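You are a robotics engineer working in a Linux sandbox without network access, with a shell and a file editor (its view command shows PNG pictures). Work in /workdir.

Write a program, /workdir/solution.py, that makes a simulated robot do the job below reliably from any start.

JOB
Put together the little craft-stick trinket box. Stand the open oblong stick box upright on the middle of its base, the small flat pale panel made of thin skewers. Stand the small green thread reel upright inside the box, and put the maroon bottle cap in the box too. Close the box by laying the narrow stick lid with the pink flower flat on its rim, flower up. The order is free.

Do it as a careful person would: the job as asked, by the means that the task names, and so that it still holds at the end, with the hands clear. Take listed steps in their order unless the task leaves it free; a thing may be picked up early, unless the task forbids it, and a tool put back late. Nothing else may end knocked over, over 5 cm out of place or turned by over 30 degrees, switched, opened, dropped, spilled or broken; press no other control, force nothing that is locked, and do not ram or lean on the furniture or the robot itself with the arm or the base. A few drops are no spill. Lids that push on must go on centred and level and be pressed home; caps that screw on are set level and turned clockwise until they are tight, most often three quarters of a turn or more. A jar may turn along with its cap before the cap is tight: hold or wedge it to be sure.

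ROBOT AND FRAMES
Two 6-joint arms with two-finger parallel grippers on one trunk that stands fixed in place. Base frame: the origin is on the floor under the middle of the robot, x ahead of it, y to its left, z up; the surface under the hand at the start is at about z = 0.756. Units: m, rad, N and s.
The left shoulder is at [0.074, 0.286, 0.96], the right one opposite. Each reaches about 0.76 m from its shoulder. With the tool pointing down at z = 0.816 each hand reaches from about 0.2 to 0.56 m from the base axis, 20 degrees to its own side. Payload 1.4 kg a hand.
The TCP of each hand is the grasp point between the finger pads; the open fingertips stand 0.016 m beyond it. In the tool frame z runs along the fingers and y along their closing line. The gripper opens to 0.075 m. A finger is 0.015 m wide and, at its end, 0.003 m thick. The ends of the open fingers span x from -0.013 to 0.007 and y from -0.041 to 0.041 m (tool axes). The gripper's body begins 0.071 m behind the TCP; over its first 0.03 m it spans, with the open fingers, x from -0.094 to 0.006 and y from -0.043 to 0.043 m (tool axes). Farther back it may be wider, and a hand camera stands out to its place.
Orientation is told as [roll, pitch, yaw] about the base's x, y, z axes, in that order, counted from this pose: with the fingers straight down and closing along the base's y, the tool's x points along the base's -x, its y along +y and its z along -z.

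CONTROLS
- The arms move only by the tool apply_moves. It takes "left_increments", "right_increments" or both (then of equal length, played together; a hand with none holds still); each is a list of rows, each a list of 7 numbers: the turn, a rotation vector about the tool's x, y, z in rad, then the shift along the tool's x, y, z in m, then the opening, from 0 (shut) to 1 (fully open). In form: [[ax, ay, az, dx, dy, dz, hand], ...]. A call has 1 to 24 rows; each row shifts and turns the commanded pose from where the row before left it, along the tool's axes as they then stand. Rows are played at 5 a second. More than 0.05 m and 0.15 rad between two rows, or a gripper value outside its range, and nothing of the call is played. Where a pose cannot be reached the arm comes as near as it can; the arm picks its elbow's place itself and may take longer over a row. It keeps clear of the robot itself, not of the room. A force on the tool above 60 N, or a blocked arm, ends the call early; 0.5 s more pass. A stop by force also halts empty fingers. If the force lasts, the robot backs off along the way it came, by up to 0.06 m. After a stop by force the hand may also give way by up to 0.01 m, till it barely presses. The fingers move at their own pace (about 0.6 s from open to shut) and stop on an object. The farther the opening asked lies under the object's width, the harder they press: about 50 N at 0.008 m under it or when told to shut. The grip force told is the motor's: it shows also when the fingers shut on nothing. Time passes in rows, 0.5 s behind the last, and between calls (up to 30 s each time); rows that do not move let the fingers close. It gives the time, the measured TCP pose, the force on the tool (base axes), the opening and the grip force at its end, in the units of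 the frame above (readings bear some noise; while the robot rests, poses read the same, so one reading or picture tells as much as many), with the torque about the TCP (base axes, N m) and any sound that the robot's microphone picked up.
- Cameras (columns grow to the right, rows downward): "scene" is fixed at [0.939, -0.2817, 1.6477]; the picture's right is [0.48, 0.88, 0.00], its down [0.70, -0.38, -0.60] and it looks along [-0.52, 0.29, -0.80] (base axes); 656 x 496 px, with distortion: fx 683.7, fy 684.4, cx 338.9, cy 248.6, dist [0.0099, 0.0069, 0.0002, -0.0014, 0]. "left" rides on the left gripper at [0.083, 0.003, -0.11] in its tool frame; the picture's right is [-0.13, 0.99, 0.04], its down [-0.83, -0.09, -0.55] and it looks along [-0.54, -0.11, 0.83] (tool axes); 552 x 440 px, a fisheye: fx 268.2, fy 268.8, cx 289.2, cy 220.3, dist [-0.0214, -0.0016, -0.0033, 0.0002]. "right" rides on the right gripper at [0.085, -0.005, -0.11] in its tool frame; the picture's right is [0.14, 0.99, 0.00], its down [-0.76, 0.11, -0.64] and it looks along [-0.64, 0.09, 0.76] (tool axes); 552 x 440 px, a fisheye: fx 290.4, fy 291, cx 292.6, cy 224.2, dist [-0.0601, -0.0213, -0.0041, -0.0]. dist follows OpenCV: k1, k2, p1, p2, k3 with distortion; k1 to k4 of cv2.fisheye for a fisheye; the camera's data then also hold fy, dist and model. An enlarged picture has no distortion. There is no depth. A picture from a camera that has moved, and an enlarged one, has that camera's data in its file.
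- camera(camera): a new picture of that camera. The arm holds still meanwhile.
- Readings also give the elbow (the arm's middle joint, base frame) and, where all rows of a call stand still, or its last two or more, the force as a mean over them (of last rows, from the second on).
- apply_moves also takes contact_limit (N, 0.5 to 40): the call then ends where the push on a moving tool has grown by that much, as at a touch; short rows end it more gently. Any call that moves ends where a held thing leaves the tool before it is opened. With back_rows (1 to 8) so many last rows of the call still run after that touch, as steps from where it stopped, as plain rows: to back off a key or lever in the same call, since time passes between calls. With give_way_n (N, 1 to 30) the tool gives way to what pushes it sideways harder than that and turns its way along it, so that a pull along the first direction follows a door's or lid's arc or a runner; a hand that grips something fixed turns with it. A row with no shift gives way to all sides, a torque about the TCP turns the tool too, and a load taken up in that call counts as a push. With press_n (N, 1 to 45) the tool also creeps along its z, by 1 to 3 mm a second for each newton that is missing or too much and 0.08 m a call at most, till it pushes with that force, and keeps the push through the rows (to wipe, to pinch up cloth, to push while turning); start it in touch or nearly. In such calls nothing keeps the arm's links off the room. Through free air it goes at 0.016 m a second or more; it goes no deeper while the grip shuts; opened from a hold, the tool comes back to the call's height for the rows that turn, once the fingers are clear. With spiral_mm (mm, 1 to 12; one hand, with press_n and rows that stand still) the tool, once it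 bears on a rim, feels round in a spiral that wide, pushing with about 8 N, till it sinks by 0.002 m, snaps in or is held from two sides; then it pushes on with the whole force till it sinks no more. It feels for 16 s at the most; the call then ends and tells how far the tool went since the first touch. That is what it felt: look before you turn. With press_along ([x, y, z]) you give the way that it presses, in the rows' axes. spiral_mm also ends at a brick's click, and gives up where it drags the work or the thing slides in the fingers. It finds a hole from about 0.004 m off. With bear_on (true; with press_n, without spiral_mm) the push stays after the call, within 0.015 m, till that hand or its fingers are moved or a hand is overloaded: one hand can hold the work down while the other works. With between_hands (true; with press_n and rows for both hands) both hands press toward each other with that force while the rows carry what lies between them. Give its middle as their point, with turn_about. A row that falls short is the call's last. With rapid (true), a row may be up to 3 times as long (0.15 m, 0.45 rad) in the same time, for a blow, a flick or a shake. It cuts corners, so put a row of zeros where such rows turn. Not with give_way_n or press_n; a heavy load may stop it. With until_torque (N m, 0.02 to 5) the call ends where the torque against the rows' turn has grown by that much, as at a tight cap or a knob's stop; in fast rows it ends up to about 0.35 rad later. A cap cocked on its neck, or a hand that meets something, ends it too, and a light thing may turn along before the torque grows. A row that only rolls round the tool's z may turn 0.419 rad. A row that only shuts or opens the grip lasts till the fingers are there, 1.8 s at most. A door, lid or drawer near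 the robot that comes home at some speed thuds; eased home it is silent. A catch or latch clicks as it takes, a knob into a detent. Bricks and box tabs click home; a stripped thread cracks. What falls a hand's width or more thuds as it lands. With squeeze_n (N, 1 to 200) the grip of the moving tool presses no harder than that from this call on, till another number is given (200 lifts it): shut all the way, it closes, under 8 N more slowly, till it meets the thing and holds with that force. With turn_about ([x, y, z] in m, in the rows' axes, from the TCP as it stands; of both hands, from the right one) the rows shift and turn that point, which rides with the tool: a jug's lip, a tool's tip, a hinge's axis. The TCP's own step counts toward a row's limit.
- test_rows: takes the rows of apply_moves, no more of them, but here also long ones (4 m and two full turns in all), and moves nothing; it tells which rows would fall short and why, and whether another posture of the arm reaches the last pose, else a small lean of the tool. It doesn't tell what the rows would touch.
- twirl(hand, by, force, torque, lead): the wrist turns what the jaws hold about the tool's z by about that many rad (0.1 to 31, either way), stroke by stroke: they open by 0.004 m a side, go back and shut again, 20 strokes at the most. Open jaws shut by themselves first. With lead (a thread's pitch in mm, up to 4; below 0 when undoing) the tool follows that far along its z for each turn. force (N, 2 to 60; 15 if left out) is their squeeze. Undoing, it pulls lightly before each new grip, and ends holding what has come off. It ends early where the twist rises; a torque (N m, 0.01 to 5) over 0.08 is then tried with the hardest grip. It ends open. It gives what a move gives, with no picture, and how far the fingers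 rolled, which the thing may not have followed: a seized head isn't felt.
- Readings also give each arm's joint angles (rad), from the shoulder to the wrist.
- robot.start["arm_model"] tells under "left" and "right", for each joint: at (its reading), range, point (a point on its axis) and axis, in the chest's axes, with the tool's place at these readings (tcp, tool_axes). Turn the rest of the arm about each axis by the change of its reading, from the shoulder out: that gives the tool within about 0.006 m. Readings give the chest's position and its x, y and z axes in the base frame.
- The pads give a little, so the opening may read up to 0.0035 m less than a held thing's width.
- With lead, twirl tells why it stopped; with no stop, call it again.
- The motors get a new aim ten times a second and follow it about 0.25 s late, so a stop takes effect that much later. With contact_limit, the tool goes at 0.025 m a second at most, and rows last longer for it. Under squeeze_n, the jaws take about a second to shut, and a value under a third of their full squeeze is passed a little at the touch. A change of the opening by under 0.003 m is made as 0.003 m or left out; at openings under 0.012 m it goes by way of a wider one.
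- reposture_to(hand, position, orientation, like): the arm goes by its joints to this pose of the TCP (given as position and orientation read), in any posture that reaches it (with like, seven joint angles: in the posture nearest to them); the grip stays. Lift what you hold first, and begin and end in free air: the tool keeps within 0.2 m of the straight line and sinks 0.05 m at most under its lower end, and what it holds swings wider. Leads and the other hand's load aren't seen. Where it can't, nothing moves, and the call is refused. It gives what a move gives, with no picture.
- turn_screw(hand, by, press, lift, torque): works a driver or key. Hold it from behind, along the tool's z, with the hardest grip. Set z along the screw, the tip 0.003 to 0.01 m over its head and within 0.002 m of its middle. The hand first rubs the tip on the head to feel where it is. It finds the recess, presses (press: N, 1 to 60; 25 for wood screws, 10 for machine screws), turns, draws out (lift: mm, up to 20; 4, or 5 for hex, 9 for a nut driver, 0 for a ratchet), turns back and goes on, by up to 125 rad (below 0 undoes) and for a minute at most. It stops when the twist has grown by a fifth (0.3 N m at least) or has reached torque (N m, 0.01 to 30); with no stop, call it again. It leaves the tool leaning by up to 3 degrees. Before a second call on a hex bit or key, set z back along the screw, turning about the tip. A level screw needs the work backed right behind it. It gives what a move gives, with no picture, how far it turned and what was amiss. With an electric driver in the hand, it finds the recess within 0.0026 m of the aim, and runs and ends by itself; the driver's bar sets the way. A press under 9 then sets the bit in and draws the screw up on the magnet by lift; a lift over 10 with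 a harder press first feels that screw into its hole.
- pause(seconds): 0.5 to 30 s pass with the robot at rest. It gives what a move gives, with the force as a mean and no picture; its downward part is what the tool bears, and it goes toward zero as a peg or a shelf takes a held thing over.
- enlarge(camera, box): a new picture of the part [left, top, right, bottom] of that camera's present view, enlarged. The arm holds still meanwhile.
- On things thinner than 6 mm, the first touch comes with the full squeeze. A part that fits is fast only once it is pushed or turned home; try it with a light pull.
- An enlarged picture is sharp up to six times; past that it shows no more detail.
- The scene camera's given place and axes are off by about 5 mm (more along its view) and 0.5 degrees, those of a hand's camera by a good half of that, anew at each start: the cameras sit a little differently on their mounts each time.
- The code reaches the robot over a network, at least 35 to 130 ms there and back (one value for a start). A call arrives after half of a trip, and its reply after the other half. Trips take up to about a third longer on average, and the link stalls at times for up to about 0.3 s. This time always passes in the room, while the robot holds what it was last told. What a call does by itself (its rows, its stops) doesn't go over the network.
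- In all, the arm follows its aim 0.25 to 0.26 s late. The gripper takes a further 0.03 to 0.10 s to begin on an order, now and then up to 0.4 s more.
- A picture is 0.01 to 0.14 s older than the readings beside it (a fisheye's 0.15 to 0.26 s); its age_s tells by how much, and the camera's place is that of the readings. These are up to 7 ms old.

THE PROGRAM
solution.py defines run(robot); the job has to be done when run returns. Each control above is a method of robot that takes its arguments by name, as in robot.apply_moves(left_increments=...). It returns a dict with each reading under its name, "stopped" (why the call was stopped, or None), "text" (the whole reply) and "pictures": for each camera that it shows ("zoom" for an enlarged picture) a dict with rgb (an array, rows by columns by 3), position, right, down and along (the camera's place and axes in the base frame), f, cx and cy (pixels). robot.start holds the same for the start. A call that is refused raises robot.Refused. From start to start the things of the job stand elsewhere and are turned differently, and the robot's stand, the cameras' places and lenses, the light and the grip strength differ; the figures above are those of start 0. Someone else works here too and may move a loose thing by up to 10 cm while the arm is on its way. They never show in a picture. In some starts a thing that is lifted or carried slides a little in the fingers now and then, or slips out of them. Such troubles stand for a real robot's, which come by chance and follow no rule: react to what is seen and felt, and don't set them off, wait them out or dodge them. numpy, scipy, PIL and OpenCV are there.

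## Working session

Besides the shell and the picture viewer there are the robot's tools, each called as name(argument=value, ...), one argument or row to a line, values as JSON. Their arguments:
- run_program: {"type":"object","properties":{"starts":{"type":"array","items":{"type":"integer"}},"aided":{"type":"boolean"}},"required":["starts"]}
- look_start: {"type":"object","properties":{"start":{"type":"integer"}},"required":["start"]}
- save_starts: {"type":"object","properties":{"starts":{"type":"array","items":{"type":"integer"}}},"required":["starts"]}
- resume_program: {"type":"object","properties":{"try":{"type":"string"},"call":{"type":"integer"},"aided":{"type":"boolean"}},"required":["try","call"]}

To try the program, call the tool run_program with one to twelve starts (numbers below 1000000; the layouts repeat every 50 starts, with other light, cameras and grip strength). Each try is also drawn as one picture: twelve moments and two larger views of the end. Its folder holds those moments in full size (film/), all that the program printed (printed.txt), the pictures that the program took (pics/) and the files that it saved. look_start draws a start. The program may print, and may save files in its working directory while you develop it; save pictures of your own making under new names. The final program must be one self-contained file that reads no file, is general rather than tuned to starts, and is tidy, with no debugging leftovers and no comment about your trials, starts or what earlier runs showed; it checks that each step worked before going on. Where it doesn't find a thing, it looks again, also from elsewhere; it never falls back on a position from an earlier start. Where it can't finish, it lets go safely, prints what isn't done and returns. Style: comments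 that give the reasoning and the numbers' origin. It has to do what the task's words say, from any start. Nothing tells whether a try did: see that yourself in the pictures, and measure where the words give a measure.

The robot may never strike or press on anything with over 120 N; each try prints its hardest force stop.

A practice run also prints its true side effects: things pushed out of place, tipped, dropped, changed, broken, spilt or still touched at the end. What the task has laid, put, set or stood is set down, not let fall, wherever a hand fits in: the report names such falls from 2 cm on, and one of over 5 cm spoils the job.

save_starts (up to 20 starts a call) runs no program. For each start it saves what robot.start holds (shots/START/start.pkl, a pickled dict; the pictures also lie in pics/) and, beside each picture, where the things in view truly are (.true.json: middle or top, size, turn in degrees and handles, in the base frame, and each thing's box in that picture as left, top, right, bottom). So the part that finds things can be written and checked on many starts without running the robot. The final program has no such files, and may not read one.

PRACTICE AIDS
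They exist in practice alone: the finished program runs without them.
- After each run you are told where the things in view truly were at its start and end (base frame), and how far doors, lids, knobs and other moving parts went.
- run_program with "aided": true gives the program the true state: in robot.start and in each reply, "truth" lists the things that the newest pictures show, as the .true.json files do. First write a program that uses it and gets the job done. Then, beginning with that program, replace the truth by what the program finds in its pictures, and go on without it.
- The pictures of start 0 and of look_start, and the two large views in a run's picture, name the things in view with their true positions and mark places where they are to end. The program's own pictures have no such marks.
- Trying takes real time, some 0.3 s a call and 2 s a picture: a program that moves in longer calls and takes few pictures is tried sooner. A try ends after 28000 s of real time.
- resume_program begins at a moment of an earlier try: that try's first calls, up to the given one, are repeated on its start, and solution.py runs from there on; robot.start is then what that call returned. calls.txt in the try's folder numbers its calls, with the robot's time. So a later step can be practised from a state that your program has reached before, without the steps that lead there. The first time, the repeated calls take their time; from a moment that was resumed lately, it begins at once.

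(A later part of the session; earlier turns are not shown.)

View /workdir/dev/ends053.png

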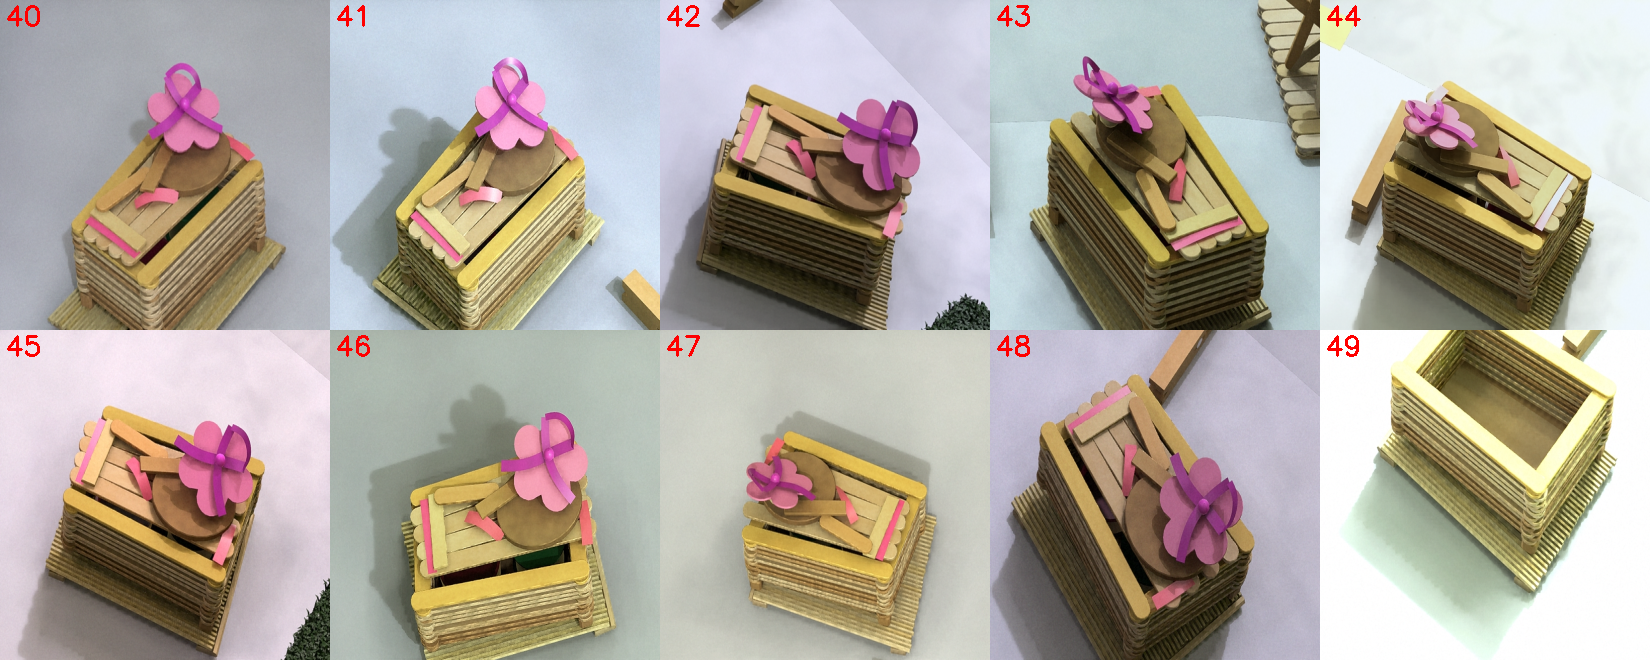

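View /workdir/runs/053_start49/film.png

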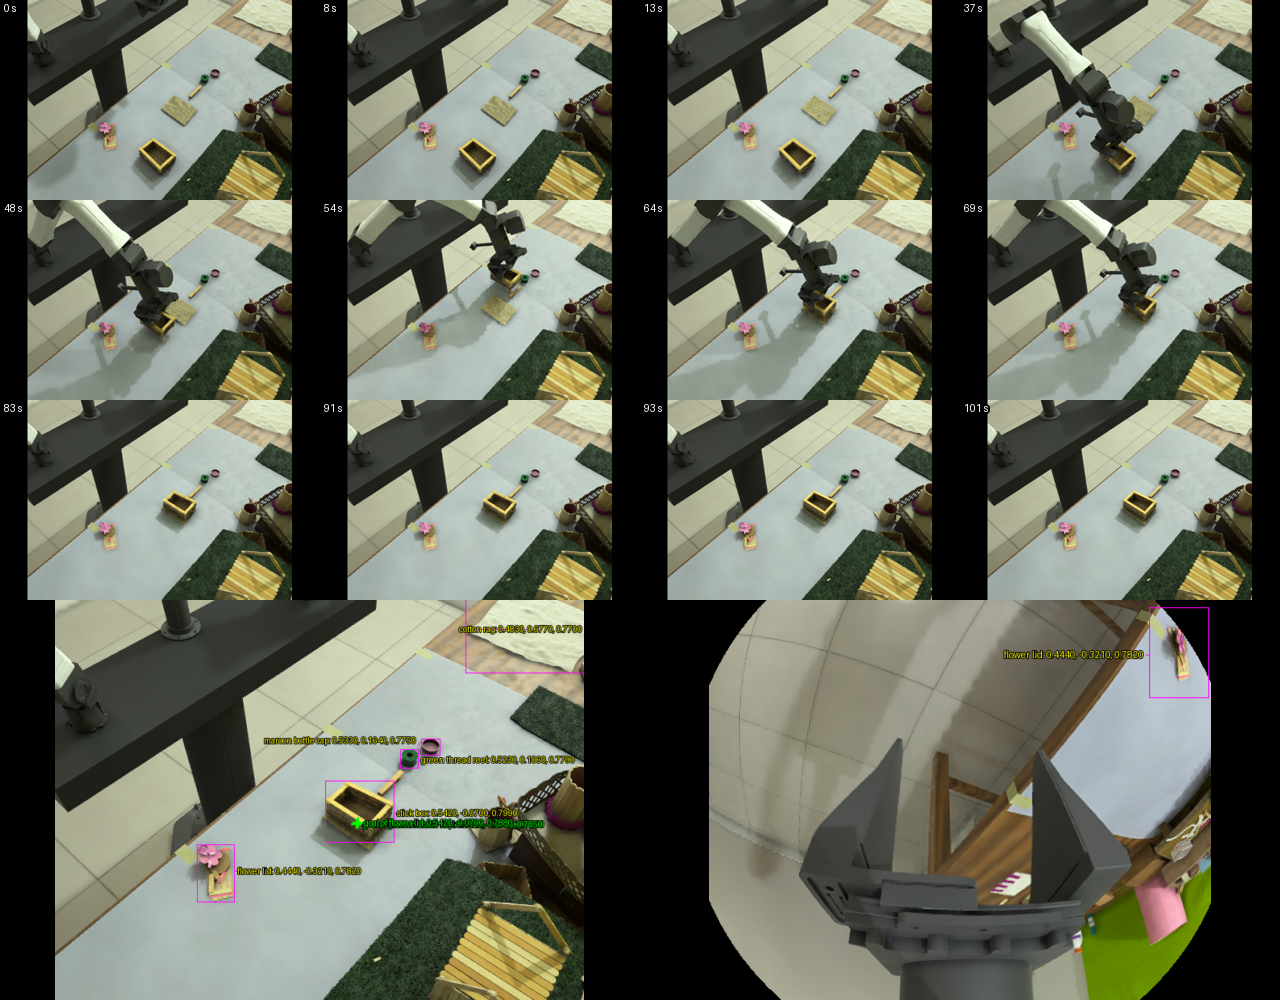

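```bash
cd /workdir && cat src/f_job.py | sed -n 1,345p
```

```text
# ---------------------------------------------------------------- recognising a thing

# Shares of an outline that lie on edges: the right pose gives 0.65 or more, a wrong one under 0.45.
# A plain circle fits more easily: 0.75 or more where it is right, up to 0.55 on other things.
LEAST_FIT, SURE_FIT = {BOX: 0.5, PANEL: 0.5, LID: 0.5, REEL: 0.62, FALLEN_REEL: 0.6, CAP: 0.58}, 0.8
HALF_TURN = flat(0, 0, 0, np.pi)

# A pose to try, the covariance of its error, by how much its fit must be better to count, and
# whether it takes the thing to lie level.
Trial = namedtuple("Trial", "place doubt handicap level", defaults=[False])


def doubt_of(thing, sideways, upward, tilt, yaw):
    doubt = spread(sideways, sideways, upward, 0, 0, yaw if thing.spin else 1e-4)
    doubt[3:5, 3:5] = tilt
    return doubt


def lying(thing, guesses, upward, tilt, may_slant=True, handicap=0.0):
    """Trials for a thing near these guesses: it lies level (as well as the covariance `tilt`
    knows that) or aslant on something, which is far less likely unless the guess is aslant."""
    guesses = [guess @ end for guess in guesses for end in [pose()] + [HALF_TURN] * (thing is BOX)]
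    level = doubt_of(thing, 12 * MM, upward, tilt, 6 * DEG)
    aslant = doubt_of(thing, 12 * MM, max(upward, 5 * MM), spread(8 * DEG, 8 * DEG), 6 * DEG)
    return ([Trial(levelled(guess), level, handicap, True) for guess in guesses]
            + [Trial(guess, aslant, handicap + (0.15 if tilt_of(guess) < LEVEL else 0.02))
               for guess in guesses if may_slant])


def recognise(camera, view, thing, trials, blockers, on_paper):
    """The trial that fits an enlarged picture best, with the pose and covariance found, or None."""
    # In some lights the cap's glossy side mirrors the paper, too.
    outlines = [thing.outline] * on_paper + [thing.marks] * (thing is CAP or not on_paper)
    found, level_trial, pictures = None, None, []
    best = LEAST_FIT[thing] - 0.13 * (thing is CAP and not on_paper)  # deep in the box's shadow

    def attempt(guess, doubt, handicap, level):
        nonlocal best, found
        picture = next((shot for spot, shot in pictures if np.linalg.norm(spot - guess[:3, 3]) < 10 * MM), None)
        if picture is None:
            picture = camera.close_up(apply(view @ guess, thing.corners), 18 * MM)
            pictures.append((guess[:3, 3], picture))
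        for outline, extra in zip(outlines, (0, 0.1)):
            place, after, share = (fit_thoroughly if level else fit)(picture, outline, view, guess, doubt, blockers)
            note("  fit", thing.name, handicap + extra, round(share, 2), step_to(guess, place) / np.repeat([MM, DEG], 3), picture=picture, items=[(outline, view @ place)], blockers=blockers, trial=(thing.name, view, guess, doubt, place))
            if share - handicap - extra > best and abs(place[2, 3] - guess[2, 3]) < 3.5 * np.sqrt(doubt[2, 2]) + MM:
                best, found = share - handicap - extra, Trial(place, after, handicap, level)
            if share > SURE_FIT:
                break

    for trial in trials:
        attempt(*trial)
        level_trial = trial if trial.level else level_trial
        if best > SURE_FIT - trial.handicap:
            break
    if found and level_trial and tilt_of(found.place) > DEG and not found.level:
        # A slanted trial may have won only because its freedom led it to the right edges.
        middle = pose(outlines[0].far.mean(0))
        attempt(levelled(found.place @ middle) @ inv(middle), *level_trial[1:])
    return found


def is_low(place):
    """Whether a thing is on the table rather than on the box."""
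    return bool(place[2, 3] < TABLE_LEVEL + 28 * MM)


def settled(thing, place):
    """Whether a thing (at this pose in the box's frame) is in the box as it should be. The cap
    has to leave the reel its room."""
    if thing is REEL:
        return tilt_of(place) < 2 * LEVEL and place[2, 3] < (BOX_FLOOR + 6) * MM
    return place[0, 3] < -14 * MM and place[2, 3] < (BOX_FLOOR + 12) * MM


# ---------------------------------------------------------------- the job

class Job:
    """Works in rounds: look at the table, choose one move, make it. So each move is checked by
    the next look, and whatever went wrong in it is simply what the next round starts from.
    `places` are as the scene camera sees them; each arm has its own small `bias` from that."""

    def __init__(self, robot):
        self.arms = [Arm(robot, "left"), Arm(robot, "right")]
        self.scene = Camera(robot, "scene")
        self.places, self.surveyed, self.first_seen, self.last_seen = {}, {}, {}, {}
        self.contents, self.put_in = {}, set()  # poses in the box's frame, and what should be there
        self.failures, self.seatings, self.misses = Counter(), Counter(), Counter()
        self.lid_carried, self.ground, self.biases = False, None, []

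    # -- the view from the scene camera

    def park(self, arm):
        """Lifts the hand straight up until it is over everything, and swings it away."""
        goal = arm.parking(self.scene.lens.pose[:3, 3])
        if np.linalg.norm(arm.read[:3, 3] - goal[:3, 3]) < 0.03:
            return
        low = TABLE_LEVEL + 95 * MM - apply(arm.tool, TIP)[2]
        if low > 0:
            arm.rise(*np.linspace(0, low, int(low / (12 * MM)) + 2)[1:])
        path = arm.route(arm.tool, goal, 35 * MM)
        floor = np.minimum(arm.tool[2, 3] + np.arange(len(path)) * 30 * MM, goal[2, 3])
        arm.glide([arm.within_reach(raised(T, max(0, z - T[2, 3]))) for T, z in zip(path, floor)])
        arm.anchor()

    def make_way_for(self, arm):
        for other in self.arms:
            if other is not arm:
                self.park(other)

    def perches(self):
        """How a lid that has been carried may rest on the box: level on the rim, with an end or
        a side sunk in down to the contents, or leaning on it from the table."""
        rests = ((BOX_SEAT, 0, 0), (34, 0, -17), (37, 0, 13), (38, 22, 0), (38, -22, 0), (24, 0, 33), (24, 0, -33))
        return [raised(levelled(self.last_seen[BOX]), height * MM) @ pose(R=turn((roll * DEG, pitch * DEG, 0)))
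                for height, roll, pitch in rests if self.lid_carried]

    def trials_from_afar(self, picture, thing, rest, extent, blockers):
        """Most things are just where the fixed camera last saw them; else they are searched for."""
        view = inv(picture.pose)
        if thing in self.surveyed and is_low(self.surveyed[thing]) == is_low(rest):
            yield Trial(self.surveyed[thing], doubt_of(thing, MM / 2, MM / 2, spread(1e-4, 1e-4), DEG / 2), -0.1)
        # Any board in the clutter has a panel's edges, but without paper all round it scores under 0.5.
        spots = search(picture, thing, view, rest, extent, blockers, is_low(rest))
        guesses = [place for score, place in spots if score > max(0.4 * spots[0][0], 0.55 * (thing is PANEL))]
        if thing in self.last_seen and thing.spin and is_low(self.last_seen[thing]) == is_low(rest):
            guesses.insert(0, self.last_seen[thing])
        guesses = [guess for guess in guesses if thing.outline.in_view(view @ guess, blockers).mean() > 0.2]
        yield from lying(thing, guesses, 10 * MM, spread(DEG / 2, DEG / 2), thing in (BOX, LID))

    def survey(self):
        """Finds all things that the scene camera can see; what lies on top is found first, and
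        what it hides is tried a second time."""
        for arm in self.arms:
            self.unload(arm)
            self.park(arm)
        picture, found = self.scene.whole(), {}
        view, eye = inv(picture.pose), picture.pose[:3, 3]
        table = flat(0.49, 0, TABLE_LEVEL), (0.25, 0.52)  # the part that the arms reach
        on_box = [(LID, rest, (0.11, 0.11)) for rest in self.perches()]
        others = [(thing, *table) for thing in (BOX, PANEL, REEL, CAP, LID, BOX, FALLEN_REEL)]
        for thing, rest, extent in on_box[:1] + [(LID, *table)] + on_box[1:] + others:
            if thing in found or thing is FALLEN_REEL and (REEL in found or REEL in self.contents):
                continue
            # From afar a thing's distance is unsure, so what may hide it is drawn 2 % nearer.
            blockers = [(view @ pose(0.02 * (eye - place[:3, 3])) @ place, faces)
                        for other, place in found.items() if other is not PANEL for faces in other.solids]
            trials = self.trials_from_afar(picture, thing, rest, extent, blockers)
            best = recognise(self.scene, view, thing, trials, blockers, is_low(rest))
            if best:
                found[thing] = levelled(best.place) if best.level else best.place
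        # That a hand missed a thing is explained if it has been moved.
        self.misses = Counter({thing: count for thing, count in self.misses.items() if thing in found
                               and thing in self.surveyed and apart(found[thing], self.surveyed[thing]) < 5 * MM})
        self.surveyed, self.places = found, self.stacked(found, eye)
        self.first_seen = {**self.places, **self.first_seen}
        self.last_seen.update(self.places)
        self.ground = Ground(picture, self.places, self.first_seen)
        note("survey", places=self.places)

    @staticmethod
    def stacked(found, eye):
        """Puts each thing where its ray from the camera meets the level of what it lies on. Its size
        in the picture tells its height to 2 cm, enough to know a thing on the box from one behind it."""
        def on(level, thing):
            sunk = (thing.corners @ found[thing][2, :3]).min()
            ray = found[thing][:3, 3] - eye
            return pose(eye + ray * (level - sunk - eye[2]) / ray[2], found[thing][:3, :3])

        places = {}
        for thing in [thing for thing in (PANEL, BOX, LID, REEL, FALLEN_REEL, CAP) if thing in found]:
            options = [on(TABLE_LEVEL, thing)]
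            for base, top in ((PANEL, PANEL_TOP), (BOX, BOX_SEAT)):
                if base in places and (base is PANEL or found[thing][2, 3] > found[BOX][2, 3] + 24 * MM):
                    place = on(places[base][2, 3] + top * MM + (thing.corners @ found[thing][2, :3]).min(), thing)
                    options += [place] if over(base, places[base], place[:3, 3]) else []
            places[thing] = options[-1]
        return places

    # -- the view from a hand

    def sight(self, arm, thing, guess, reach=0.0, walls=(), handicap=0.0):
        """Where a thing near the guess is for this arm, or None. With `reach` it is searched for
        that far round. `walls` are the solids about a thing in the box, whose floor tells its height."""
        view, tilt, inside = arm.view @ inv(arm.tool), arm.tilt_doubt(), bool(walls)
        on_paper = is_low(pose(-arm.bias) @ guess) and not inside
        if on_paper and BOX in self.places and BOX not in (thing, arm.load):
            walls = [(pose(arm.bias) @ self.places[BOX], BOX.solids[0])]
        blockers = arm.blockers() + [(view @ place, faces) for place, faces in walls]
        # Between two looks from near by, only the gears' play of 3 or 4 mm changes where it seems
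        # to be, unless the first look was a poor one.
        trials = [Trial(guess, doubt_of(thing, play * MM, play * MM / 2, tilt, 2 * DEG), handicap, tilt_of(guess) < DEG)
                  for play, handicap in ((3, 0), (8, 0.12))]
        if reach:
            picture = arm.camera.whole()
            spots = search(picture, thing, view, guess, (reach, reach), blockers, on_paper)
            spots.sort(key=lambda spot: 0.2 * apart(spot[1], guess) / reach - spot[0])
            note("  search", thing.name, [(round(float(s), 2), ((g - guess)[:2, 3] / MM).round().tolist()) for s, g in spots], picture=picture)
            upward = (2 if inside else 4 if arm.bias_known else 10) * MM
            trials = lying(thing, [place for _, place in spots] + [guess], upward, tilt, handicap=handicap)
        best = recognise(arm.camera, view, thing, trials, blockers, on_paper)
        if not best:
            return None
        # A slant that the scene camera has shown is the thing's own, and says nothing of the tool's.
        place = best.place
        if best.level and tilt_of(guess) < LEVEL:
            in_hand = inv(arm.tool) @ place
            if thing not in (CAP, FALLEN_REEL) and not inside and arm.prospect(thing, place, arm.tool)[0] > 0.5:
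                arm.learn_tilt(turn_of(place[:3, :3] @ turn(-UP * yaw_of(place)))[:2], best.doubt[3:5, 3:5])
            place = levelled(arm.tool @ in_hand)
        # Of the poses that look alike, the one nearest to the guess keeps the chosen grip valid.
        turned = wrap(yaw_of(guess) - yaw_of(place))
        note("look", thing.name, np.array(arm.prospect(thing, place, arm.tool)) / (0.01, MM), truth=(arm, thing, place))
        return place @ flat(0, 0, 0, thing.spin * round(turned / thing.spin) if thing.spin else turned)

    def find(self, arm, thing):
        """A first look at a thing. It searches 12 cm round, since things get moved. Returns the
        pose (or None) and whether the thing is farther off than the errors of arm and camera explain."""
        guess = pose(arm.bias) @ self.places[thing]
        seen = self.sight(arm, thing, guess, 0.12)
        usual = ((24 if arm.bias_known else 34) + 15 * min(self.misses[thing], 1)) * MM
        moved = seen is None or apart(seen, guess) > usual or abs(wrap(yaw_of(seen) - yaw_of(guess))) > 12 * DEG
        self.misses[thing] = self.misses[thing] + 1 if moved else 0
        if seen is None:
            # A wrong fit may have led the bias astray, so it goes back to what it has mostly been.
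            arm.bias, arm.bias_known = np.median(self.biases or [arm.bias], 0), False
            self.failures[arm] += 1
            return None, moved
        shift = seen[:3, 3] - guess[:3, 3]
        arm.bias = arm.bias + (shift.clip(-4 * MM, 4 * MM) if moved else shift)
        if not moved:
            arm.bias_known = True
            self.biases.append(arm.bias)
        # Most of the bias is the scene camera's, so it is the best guess for the other arm too.
        for other in self.arms:
            other.bias = other.bias if other.bias_known else arm.bias
        note("  bias", arm.side, arm.bias / MM, "shift", shift / MM, moved)
        return seen, moved

    def follow(self, arm, thing, seen):
        """A fresh look at a thing that the hand is near. Where under half of it shows, the last
        look holds if this one fails, unless the box's rim plainly shows somewhere else."""
        fresh, mostly_hidden = self.sight(arm, thing, seen), arm.prospect(thing, seen, arm.tool)[0] < 0.5
        if fresh is None and (thing is BOX or not mostly_hidden):
            fresh = self.sight(arm, thing, seen, 30 * MM, handicap=0.15 * mostly_hidden)
        if fresh is None and mostly_hidden:
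            return seen
        if fresh is None or abs(wrap(yaw_of(fresh) - yaw_of(seen))) > 20 * DEG:
            raise Trouble(f"the {thing.name} is no longer as it was")
        return fresh

    def check_hold(self, arm, needed=True, walls=(), first=False):
        """Makes sure that the thing is still in the fingers, and finds how it sits there. Mostly
        that is as the first look showed, and is then kept, since edges behind it would draw it
        off bit by bit. But it may have slid along the pads or swung about the line between them."""
        thing = arm.load
        here = self.last_seen[thing] = pose(-arm.bias) @ levelled(arm.tool @ arm.held)
        if not arm.holds():
            raise Trouble(f"the {thing.name} slipped out")
        slides = [pose((x * MM, 0, z * MM)) for x, z in ((0, 8), (-8, 4), (8, 4), (0, 16))]
        swings = [pose(TIP / 2, turn((0, angle * DEG, 0))) @ pose(-TIP / 2) for angle in (-12, 12, -25, 25)]
        loose = spread(4 * MM, 1.5 * MM, 4 * MM, 2 * DEG, 5 * DEG, 2 * DEG)
        trials = [Trial(arm.held, spread(*(1.5 if first else 0.3) * np.repeat([MM, DEG], 3)), -0.12)]
        trials += [Trial(arm.held, loose, -0.04 if first else 0.1)]
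        trials += [Trial(change @ arm.held, loose, 0.1) for change in slides + swings if needed]
        blockers = arm.blockers(with_load=False) + [(arm.view @ inv(arm.tool) @ place, faces) for place, faces in walls]
        over_box = apart(here, self.last_seen[BOX]) < 2 * BOX.radius and not is_low(here)
        best = recognise(arm.camera, arm.view, thing, trials, blockers, not (thing is LID and over_box))
        if not best and needed:
            raise Trouble(f"the {thing.name} has shifted in the fingers")
        if best and (first or best.handicap > 0):
            arm.held = best.place
        note("hold", thing.name, round(arm.gap / MM, 1), best and best.handicap, truth=(arm, thing, arm.tool @ arm.held))

    def look_down_on(self, place, turned_from=()):
        """Brings a hand's camera as steeply over the place as reach allows, if it can with a
        heading other than those given and on an arm that has not been missing things. Returns the arm."""
        hands = np.array([hand_pose(place[:3, 3] + turn(UP * yaw) @ (beyond, 0, up), yaw, lean) for yaw in TURNS
                          for lean in LEANS for beyond in (0, 0.03, 0.06, 0.09) for up in (0.085, 0.12, 0.16)])
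        rim = apply(levelled(place), np.array(ring((0, 0), 50, BOX_TOP, 12)) * MM)
        stale = [sum(3 * (abs(wrap(heading(hand) - yaw)) < 50 * DEG) for yaw in turned_from) for hand in hands]
        options = []
        for arm in self.arms:
            rays, lens = (hands @ inv(arm.view))[:, :3, 3] - place[:3, 3], arm.camera.lens
            framed = lens.shows(lens.project(carried(arm.view @ np.linalg.inv(hands), rim)), 20).mean(-1)
            cost = self.ground.stances(arm, hands, FULL_GAP, ()) + stale + 15 * (1 - framed)
            cost += 6 * np.hypot(*rays.T[:2]) / rays[:, 2] + 10 * rays[:, 2] + self.failures[arm]
            options.append((cost.min(), arm, hands[cost.argmin()]))
        cost, arm, hand = min(options, key=lambda option: option[0])
        if cost >= NEVER:
            return None
        self.make_way_for(arm)
        arm.opening = 1.0
        self.travel(arm, pose(arm.bias) @ hand, ())
        arm.calibrate()
        return arm

    def walls(self, box):
        """The solids of a box at this pose and of what is in it."""
        things = [(box @ place, faces) for thing, place in self.contents.items() for faces in thing.solids]
        return things + [(box, faces) for faces in BOX_WALLS]

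    def inspect(self):
        """Looks into the box, from up to three sides, for what was put there or is not on the table."""
        before, self.contents, headings = self.contents, {}, []
        outside = [thing for thing, place in self.places.items() if not over(BOX, self.places[BOX], place[:3, 3])]
        wanted = [thing for thing in (REEL, CAP) if thing in self.put_in or not set(forms(thing)) & set(outside)]
        while wanted and len(headings) < 3:
            arm = self.look_down_on(self.places[BOX], headings)
            if not arm:
                break
            headings.append(heading(arm.tool))
            box, moved = self.find(arm, BOX)
            if moved:
                self.contents = before
                raise Trouble("the box is not where it was")
            floor = box @ pose(UP * BOX_FLOOR * MM)
            for thing, form in [(thing, form) for thing in wanted for form in forms(thing)]:
                seen = self.sight(arm, form, floor, 0.03, self.walls(box)) if thing in wanted else None
                if seen is not None and over(BOX, box, seen[:3, 3]):
                    self.contents[form] = inv(box) @ seen
                    wanted.remove(thing)
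                    note("inside", form.name, self.contents[form][:3, 3] / MM, round(tilt_of(self.contents[form]) / DEG), inbox=thing)
        # A cap that was seen in the box before, and is not on the table, is hidden by the reel.
        if wanted == [CAP] and self.contents and CAP in before and CAP not in outside:
            self.contents[CAP] = before[CAP]
        self.places.update({thing: self.places[BOX] @ place for thing, place in self.contents.items()})
        self.put_in = set(self.contents)

    def require(self, thing):
        """What the scene camera does not show is searched for with the hands' cameras: first
        where it last was, then over the part of the table that the arms reach. The same goes
        for what it shows in a place where the hands keep missing it, even from right above."""
        for form in forms(thing):
            arm = self.misses[form] > 1 and self.look_down_on(self.places[form])
            if arm and self.find(arm, form)[1]:
                del self.places[form], self.surveyed[form]
        if set(forms(thing)) & set(self.places):
            return
        points = [self.last_seen[thing][:2, 3]] if thing in self.last_seen else []
        points += [(x, y) for y in (0, 0.2, -0.2, 0.38, -0.38) for x in (0.53, 0.38)]
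        for rest in self.perches() * (thing is LID) + [flat(x, y, TABLE_LEVEL) for x, y in points]:
            arm = self.look_down_on(flat(*rest[:2, 3], TABLE_LEVEL))
            for form in forms(thing) if arm else ():
                # With no hint of where it is, half of an outline (any square corner) is not enough.
```

```bash
cd /workdir && cat src/f_job.py | sed -n 346,680p
```

```text
                seen = self.sight(arm, form, pose(arm.bias) @ rest, 0.14, handicap=0.12)
                if seen is not None:
                    self.places[form] = self.last_seen[form] = pose(-arm.bias) @ seen
                    self.ground.update(form, self.places[form])
                    return
        raise Stuck(f"the {thing.name} is not to be found")

    # -- moving about

    def headroom(self, arm, hands, without):
        """How far hand and load have to rise from these poses to pass 15 mm over all that is near."""
        points = hand_points(max(arm.gap, arm.opening * FULL_GAP))
        if arm.load:
            points = np.vstack([points, apply(arm.held, arm.load.footprint)])
        return (self.ground.overlap(pose(-arm.bias) @ np.array(hands), points, 16 * MM, without) + 15 * MM).clip(0)

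    def travel(self, arm, goal, without, land=True):
        """Takes the hand to the goal, passing over what stands in between; a load stays as low as it can."""
        path = arm.route(arm.tool, goal, 10 * MM)
        steps = np.arange(len(path))
        lift = (self.headroom(arm, path, without) - 6 * MM * np.abs(steps[:, None] - steps)).max(1)
        path = [raised(T, up) for T, up in zip(path, lift)]

        def go(poses, *then):
            arm.glide([arm.within_reach(T) for T in (*poses[:-1:2 if arm.load else 3], poses[-1], *then)])

        # Stiff joints can leave a climb 1 cm short, so it ends before the obstacle and is measured there.
        top = np.argmax(lift > lift.max() - MM)
        if lift[top] > 0 and path[top][2, 3] > arm.tool[2, 3] + 3 * MM:
            go(path[:top + 1])
            short = np.clip(path[top][2, 3] - arm.tool[2, 3], 0, 20 * MM)
            note("  climb", round(lift[top] / MM), "at", top, "of", len(path), "short", round(short / MM, 1))
            path = [raised(T, short) for T in path[top:]]
        go(path, *[goal] * land)

    def lower(self, arm, aim, end, tight, tolerance):
        """Lowers the hand in short steps until it is `end` over the pose that `aim` gives anew
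        for each height, or until it stalls. Below the height `tight` it goes on only while it
        is lined up within the tolerance. Returns the height that is left."""
        goal, height, asked, stalls, touches, entered = None, tight + 1, 0.0, 0, 0, False
        for count in range(50):
            last, goal, before = goal, aim(height), height
            if entered and height < 6 * MM and apart(goal, last) < 8 * MM:
                # So low, things may already touch. Going after what is being dragged along would
                # never end, so the aim stays where it is and the tolerance soon widens.
                goal, touches = pose((*last[:2, 3], goal[2, 3]), goal[:3, :3]), touches + 1
            miss = step_to(arm.tool @ arm.centre(), goal @ arm.centre())
            height = -miss[2]
            off = max(np.linalg.norm(miss[:2]) / tolerance, np.linalg.norm(miss[3:]) / (3 * DEG))
            off /= 1 + count / 25 + max(touches - 1, 0) / 3
            if apart(arm.within_reach(raised(goal, min(height, tight))), goal) > 2 * tolerance:
                raise Trouble(f"that is too far for the {arm.side} arm")
            if asked > 1.5 * MM:
                stalls = stalls + 1 if before - height < 0.3 * asked else 0
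            note("  miss", miss / np.repeat([MM, DEG], 3), "press", round(arm.pressure() / MM, 1), "stalls", stalls, "lead", arm.lead() * 1e3, "margins", np.array(arm.margins(arm.read)) / (MM, DEG))
            if height < end + MM and off < 1.5 or stalls >= 3 and arm.pressure() > 3 * MM or stalls >= 5:
                return height
            if height > tight + 8 * MM:
                to = max(tight + 5 * MM, height - 20 * MM)
            elif off < 1:
                to, entered = max(end - MM, height - (6 if height > 8 * MM and not stalls else 3.5) * MM), True
            else:
                # Going up turns the shoulder back, which spoils the aim: it is done seldom and then amply.
                to = max(end, height - 0.5 * MM) if entered or height > tight - 2 * MM else tight + 12 * MM
            asked = height - to
            arm.correct(raised(goal, to))
        raise Trouble("the hand does not get lined up")

    def pick(self, move):
        arm, thing, grip = move.arm, move.thing, move.grip
        self.places[thing], arm.opening = move.place, 1.0
        self.travel(arm, raised(pose(arm.bias) @ move.place @ grip.hand, 70 * MM - grip.tip), ())
        arm.calibrate()
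        # What is in the box is mostly hidden, so the box is followed in its stead.
        inside = thing in self.contents
        guide, offset = (BOX, inv(self.places[BOX]) @ move.place) if inside else (thing, pose())
        seen, moved = self.find(arm, guide)
        if moved:
            raise Trouble(f"the {guide.name} is not where it was")
        arm.set_gap(grip.gap, squeeze_n=SQUEEZE[thing])

        def aim(height):
            nonlocal seen
            seen = self.follow(arm, guide, seen)
            return seen @ offset @ grip.hand

        # A grip at the table's level goes down until the fingertips touch.
        tight = 5 * MM + guide.height - offset[2, 3] - grip.tip
        if self.lower(arm, aim, 0 if grip.tip else -5 * MM, tight, 2.2 * MM) > 3.5 * MM:
            raise Misgrip(f"the fingers do not get down beside the {thing.name}")
        held = inv(arm.tool) @ seen @ offset
        arm.set_gap(0)
        note("  gap", arm.gap / MM, "expected", grip.width / MM)
        if abs(arm.gap - grip.width) > min(5 * MM, 0.6 * grip.width):
            arm.set_gap(grip.gap)
            raise Misgrip(f"the fingers did not get the {thing.name}")
        # Closing has drawn the thing to the middle between the fingers.
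        held[1, 3] = inv(grip.hand)[1, 3]
        arm.load, arm.grip, arm.held, arm.hold_gap = thing, grip, held, arm.gap
        self.contents.pop(thing, None)
        self.put_in.discard(thing)
        self.lid_carried |= thing is LID
        arm.rise(*np.array((3, 9, 18, 27, 36, 45) if inside else (3, 9, 18)) * MM)
        self.check_hold(arm, first=True)

    def best_seat(self, arm, goal, base):
        """The goal's pose that is best for the way in which the thing is held."""
        hand, gap = inv(arm.centre()), arm.gap + RELEASE[arm.load]
        cost = self.ground.stances(arm, base @ goal.poses @ hand, gap, (arm.load, goal.base))
        cost += goal.costs_with(hand, gap, 1.5 * MM)
        if cost.min(initial=NEVER) >= NEVER:
            raise Trouble(f"the {arm.load.name} cannot be put there with this grip")
        note("  seat cost", round(cost.min(), 1), goal.poses[cost.argmin()][:3, 3] / MM, round(yaw_of(goal.poses[cost.argmin()]) / DEG))
        return goal.poses[cost.argmin()]

    def lookout(self, arm, goal, tried):
        """A low place near the goal from where the camera sees the base well past the load."""
        thing, base = arm.load, goal.base
        guess = pose(arm.bias) @ self.places[base]
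        hand = guess @ self.best_seat(arm, goal, self.places[base]) @ inv(arm.centre())
        low = raised(hand, guess[2, 3] + 20 * MM - (hand @ arm.held)[2, 3])
        around = [point for radius in (0.03, 0.06, 0.09, 0.12) for point in ring((0, 0), radius, 0, 12)]
        hands = np.array([low] + [pose(point) @ low for point in around])
        hands[:, 2, 3] += self.headroom(arm, hands, (thing,)) + 4 * MM
        share, vagueness = np.transpose([arm.prospect(base, guess, T) for T in hands])
        cost = self.ground.stances(arm, pose(-arm.bias) @ hands, arm.gap, (thing,))
        cost += 8 * ramp(share, 0.75, 0) + vagueness / MM
        cost += [10 * apart(T, hand) + 5 * apart(T, arm.tool) + sum(3 * (apart(T, old) < 45 * MM) for old in tried)
                 for T in hands]
        return hands[cost.argmin()]

    def approach(self, arm, goal):
        """Finds the base with the hand's camera, from a second place if the first shows it badly."""
        base, found, tried = goal.base, None, []
        while len(tried) < 2:
            tried.append(self.lookout(arm, goal, tried))
            self.travel(arm, tried[-1], (arm.load,), land=False)
            self.check_hold(arm)
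            seen, moved = self.find(arm, base)
            # A box that has been moved is off its panel, and is not to be closed there.
            if seen is not None and tilt_of(seen) < LEVEL and not (moved and arm.load is LID):
                found = seen
                self.places[base] = self.last_seen[base] = pose(-arm.bias) @ seen
                self.ground.update(base, self.places[base])
                if arm.prospect(base, seen, arm.tool)[1] < 2 * MM:
                    break
        if found is None:
            raise Trouble(f"the {base.name} is not where it was")
        return found

    def put(self, arm, goal):
        thing, base = arm.load, goal.base
        seen = first = self.approach(arm, goal) if base else pose(arm.bias)
        seat = self.best_seat(arm, goal, pose(-arm.bias) @ seen)
        clear = 15 * MM + (base.height - seat[2, 3] if base else 5 * MM)

        def entry(height):
            # Into the box it goes 5 mm nearer to the middle, and over to its end once under the rim.
            return pose((-np.sign(seat[0, 3]) * 5 * MM * ramp(height, 16 * MM, 28 * MM) * goal.inside, 0, 0)) @ seat

        def aim(height):
            nonlocal seen
            if base:
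                seen = self.follow(arm, base, seen)
            if thing is LID and apart(seen, first) > 18 * MM:
                raise Trouble("the box has been pushed away")
            self.check_hold(arm, False, self.walls(seen) * goal.inside)
            return seen @ entry(height) @ inv(arm.centre())

        self.travel(arm, raised(seen @ entry(clear) @ inv(arm.centre()), clear), (thing,))
        self.check_hold(arm)
        # The bare table's height is felt. Fingertips beside the lid's plate stay over the rim.
        beside_plate = thing is LID and apply(arm.tool, TIP)[2] - (arm.tool @ arm.held)[2, 3] < 4 * MM
        end = 2.5 * MM * beside_plate if base else -25 * MM
        left = self.lower(arm, aim, end, clear - 8 * MM, (1.5 if base else 2.5) * MM)
        note("  at seat", step_to(arm.tool @ arm.centre(), seen @ seat) / np.repeat([MM, DEG], 3), truth=(arm, thing, arm.tool @ arm.held))
        if base and left > 7 * MM:
            arm.rise(clear / 3, 2 * clear / 3, clear)
            raise Trouble(f"something is in the way of the {thing.name}")
        self.seatings[thing] += bool(base)
        if goal.inside:
            self.put_in.add(thing)
        self.let_go(arm)

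    def let_go(self, arm):
        """Fingers that cannot open are between the box's walls and would take the box along, so
        they try a little higher; for the same reason they narrow again once over the reel."""
        thing, wide = arm.load, min(arm.gap + RELEASE[arm.load], FULL_GAP)
        for _ in range(4):
            arm.set_gap(wide)
            note("  opened", arm.gap / MM, "of", wide / MM)
            if arm.gap > wide - 0.5 * MM:
                break
            arm.set_gap(0)
            arm.correct(raised(arm.tool, 3 * MM))
        else:
            arm.set_gap(wide)
        arm.load, start = None, arm.tool
        for up in (4, 9, 15):
            arm.correct(raised(start, up * MM))
        if thing is REEL:
            arm.set_gap(20 * MM)
            if arm.gap > 25 * MM:
                arm.set_gap(wide)
        for up in (24, 34):
            arm.correct(raised(start, up * MM))

    def unload(self, arm):
        """Sets down a load that did not get to its goal: at a free spot near by, else right here."""
        if arm.load:
            arm.set_gap(0)
        if arm.holds():
            spots, tight = self.ground.free_spots(arm.load)
            here = (pose(-arm.bias) @ arm.tool @ arm.held)[:2, 3]
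            with suppress(Trouble):
                self.put(arm, Goal(None, spots, tight + 10 * np.linalg.norm(spots[:, :2, 3] - here, axis=1)))
        if arm.holds():
            down = arm.within_reach(raised(arm.tool, TABLE_LEVEL + arm.bias[2] - (arm.tool @ arm.held)[2, 3]))
            with suppress(Trouble):
                self.lower(arm, lambda height: down, -25 * MM, 10 * MM, 5 * MM)
            self.let_go(arm)
        # Fingers that lost their load have gone on shutting, and may have caught it by a thinner part.
        if arm.opening * FULL_GAP < max(arm.gap - MM, MM):
            arm.set_gap(arm.gap + 8 * MM)

    # -- what to do next

    def covered(self):
        return LID in self.places and BOX in self.places and over(BOX, self.places[BOX], self.places[LID][:3, 3])

    def ease(self, thing):
        """The limits widen by up to 30 % for a thing that has been seated again, and for a closed
        box, so that a reading near them does not undo good work over and over."""
        return 1 + 0.3 * ramp(self.seatings[thing] + 2 * (thing is BOX and self.covered()), 1, 3)

    def box_seated(self):
        return {BOX, PANEL} <= set(self.places) and stands_on(self.places[BOX], self.places[PANEL], self.ease(BOX))

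    def box_closed(self):
        return self.covered() and closes(self.places[LID], self.places[BOX], self.ease(LID))

    def unsettled(self):
        """What has still to be put in the box, in order. Beside a reel that stands well, the cap
        may lie as it likes, as long as it stays under the lid."""
        good = {thing for thing, place in self.contents.items() if settled(thing, place)}
        cap_top = apply(self.contents[CAP], CAP.corners)[:, 2].max() if CAP in self.contents else np.inf
        if REEL in good and cap_top < (BOX_SEAT - 3) * MM:
            return []
        return [thing for thing in (CAP, REEL) if thing not in good]

    def next_move(self):
        """The next move, or None when all is done."""
        self.require(BOX)
        self.require(PANEL)
        if self.lid_carried:
            self.require(LID)
        planner = Planner(self.arms, self.ground, self.places, self.failures)
        if self.covered():
            if not self.box_seated() or self.unsettled():
                return planner.move(LID, aside=True)
            return None if self.box_closed() else planner.move(LID)
        if tilt_of(self.places[BOX]) > LEVEL:
            return planner.move(BOX)
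        self.inspect()
        things = self.unsettled()
        for thing in things:
            self.require(thing)
        if REEL in things and REEL not in self.places:
            return planner.move_to_stand_up()
        if REEL in things and REEL in self.contents:
            return planner.move(REEL, aside=CAP in things)
        if things:
            return planner.move_to_fill(things)
        if not self.box_seated():
            return planner.move(BOX)
        self.require(LID)
        return planner.move(LID)

    def round(self):
        """Returns whether the job is done."""
        self.survey()
        move = self.next_move()
        if move is None:
            return True
        note("MOVE", move.thing.name, "to", move.goal.base.name if move.goal.base else move.goal.poses[0][:2, 3] * 100, move.arm.side, "lean", round((np.pi - tilt_of(move.grip.hand)) / DEG), "gap", move.grip.gap, "cost", round(move.cost, 1), move.grip.hand[:3, 3] / MM)
        if move.cost >= NEVER:
            raise Stuck(f"no hand can take the {move.thing.name} where it belongs")
        self.make_way_for(move.arm)
        try:
            self.pick(move)
            self.put(move.arm, move.goal)
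        except Trouble as trouble:
            self.failures[move.arm, move.grip] += 1
            self.failures[move.thing, move.grip.kind] += isinstance(trouble, Misgrip)
            raise
        return False

    def report(self):
        """Prints what is not done."""
        if not self.box_seated():
            print("Not done: the box does not stand on the middle of its base.")
        for thing in self.unsettled():
            print(f"Not done: the {thing.name} is not in its place in the box.")
        if not self.box_closed():
            print("Not done: the lid does not lie flat on the box.")


def run(robot):
    job = Job(robot)
    # A job takes four to seven moves; the other rounds are for mishaps.
    for _ in range(20):
        try:
            if job.round():
                print("The trinket box is put together.")
                return
        except (Trouble, robot.Refused) as trouble:
            print(f"Looking again, since {trouble}.")
        except Stuck as reason:
            print(f"Giving up, since {reason}.")
            break
    try:
        job.survey()  # which first empties the hands and parks them
    except (Trouble, robot.Refused) as trouble:
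        print(f"The hands are not parked, since {trouble}.")
    job.report()
```

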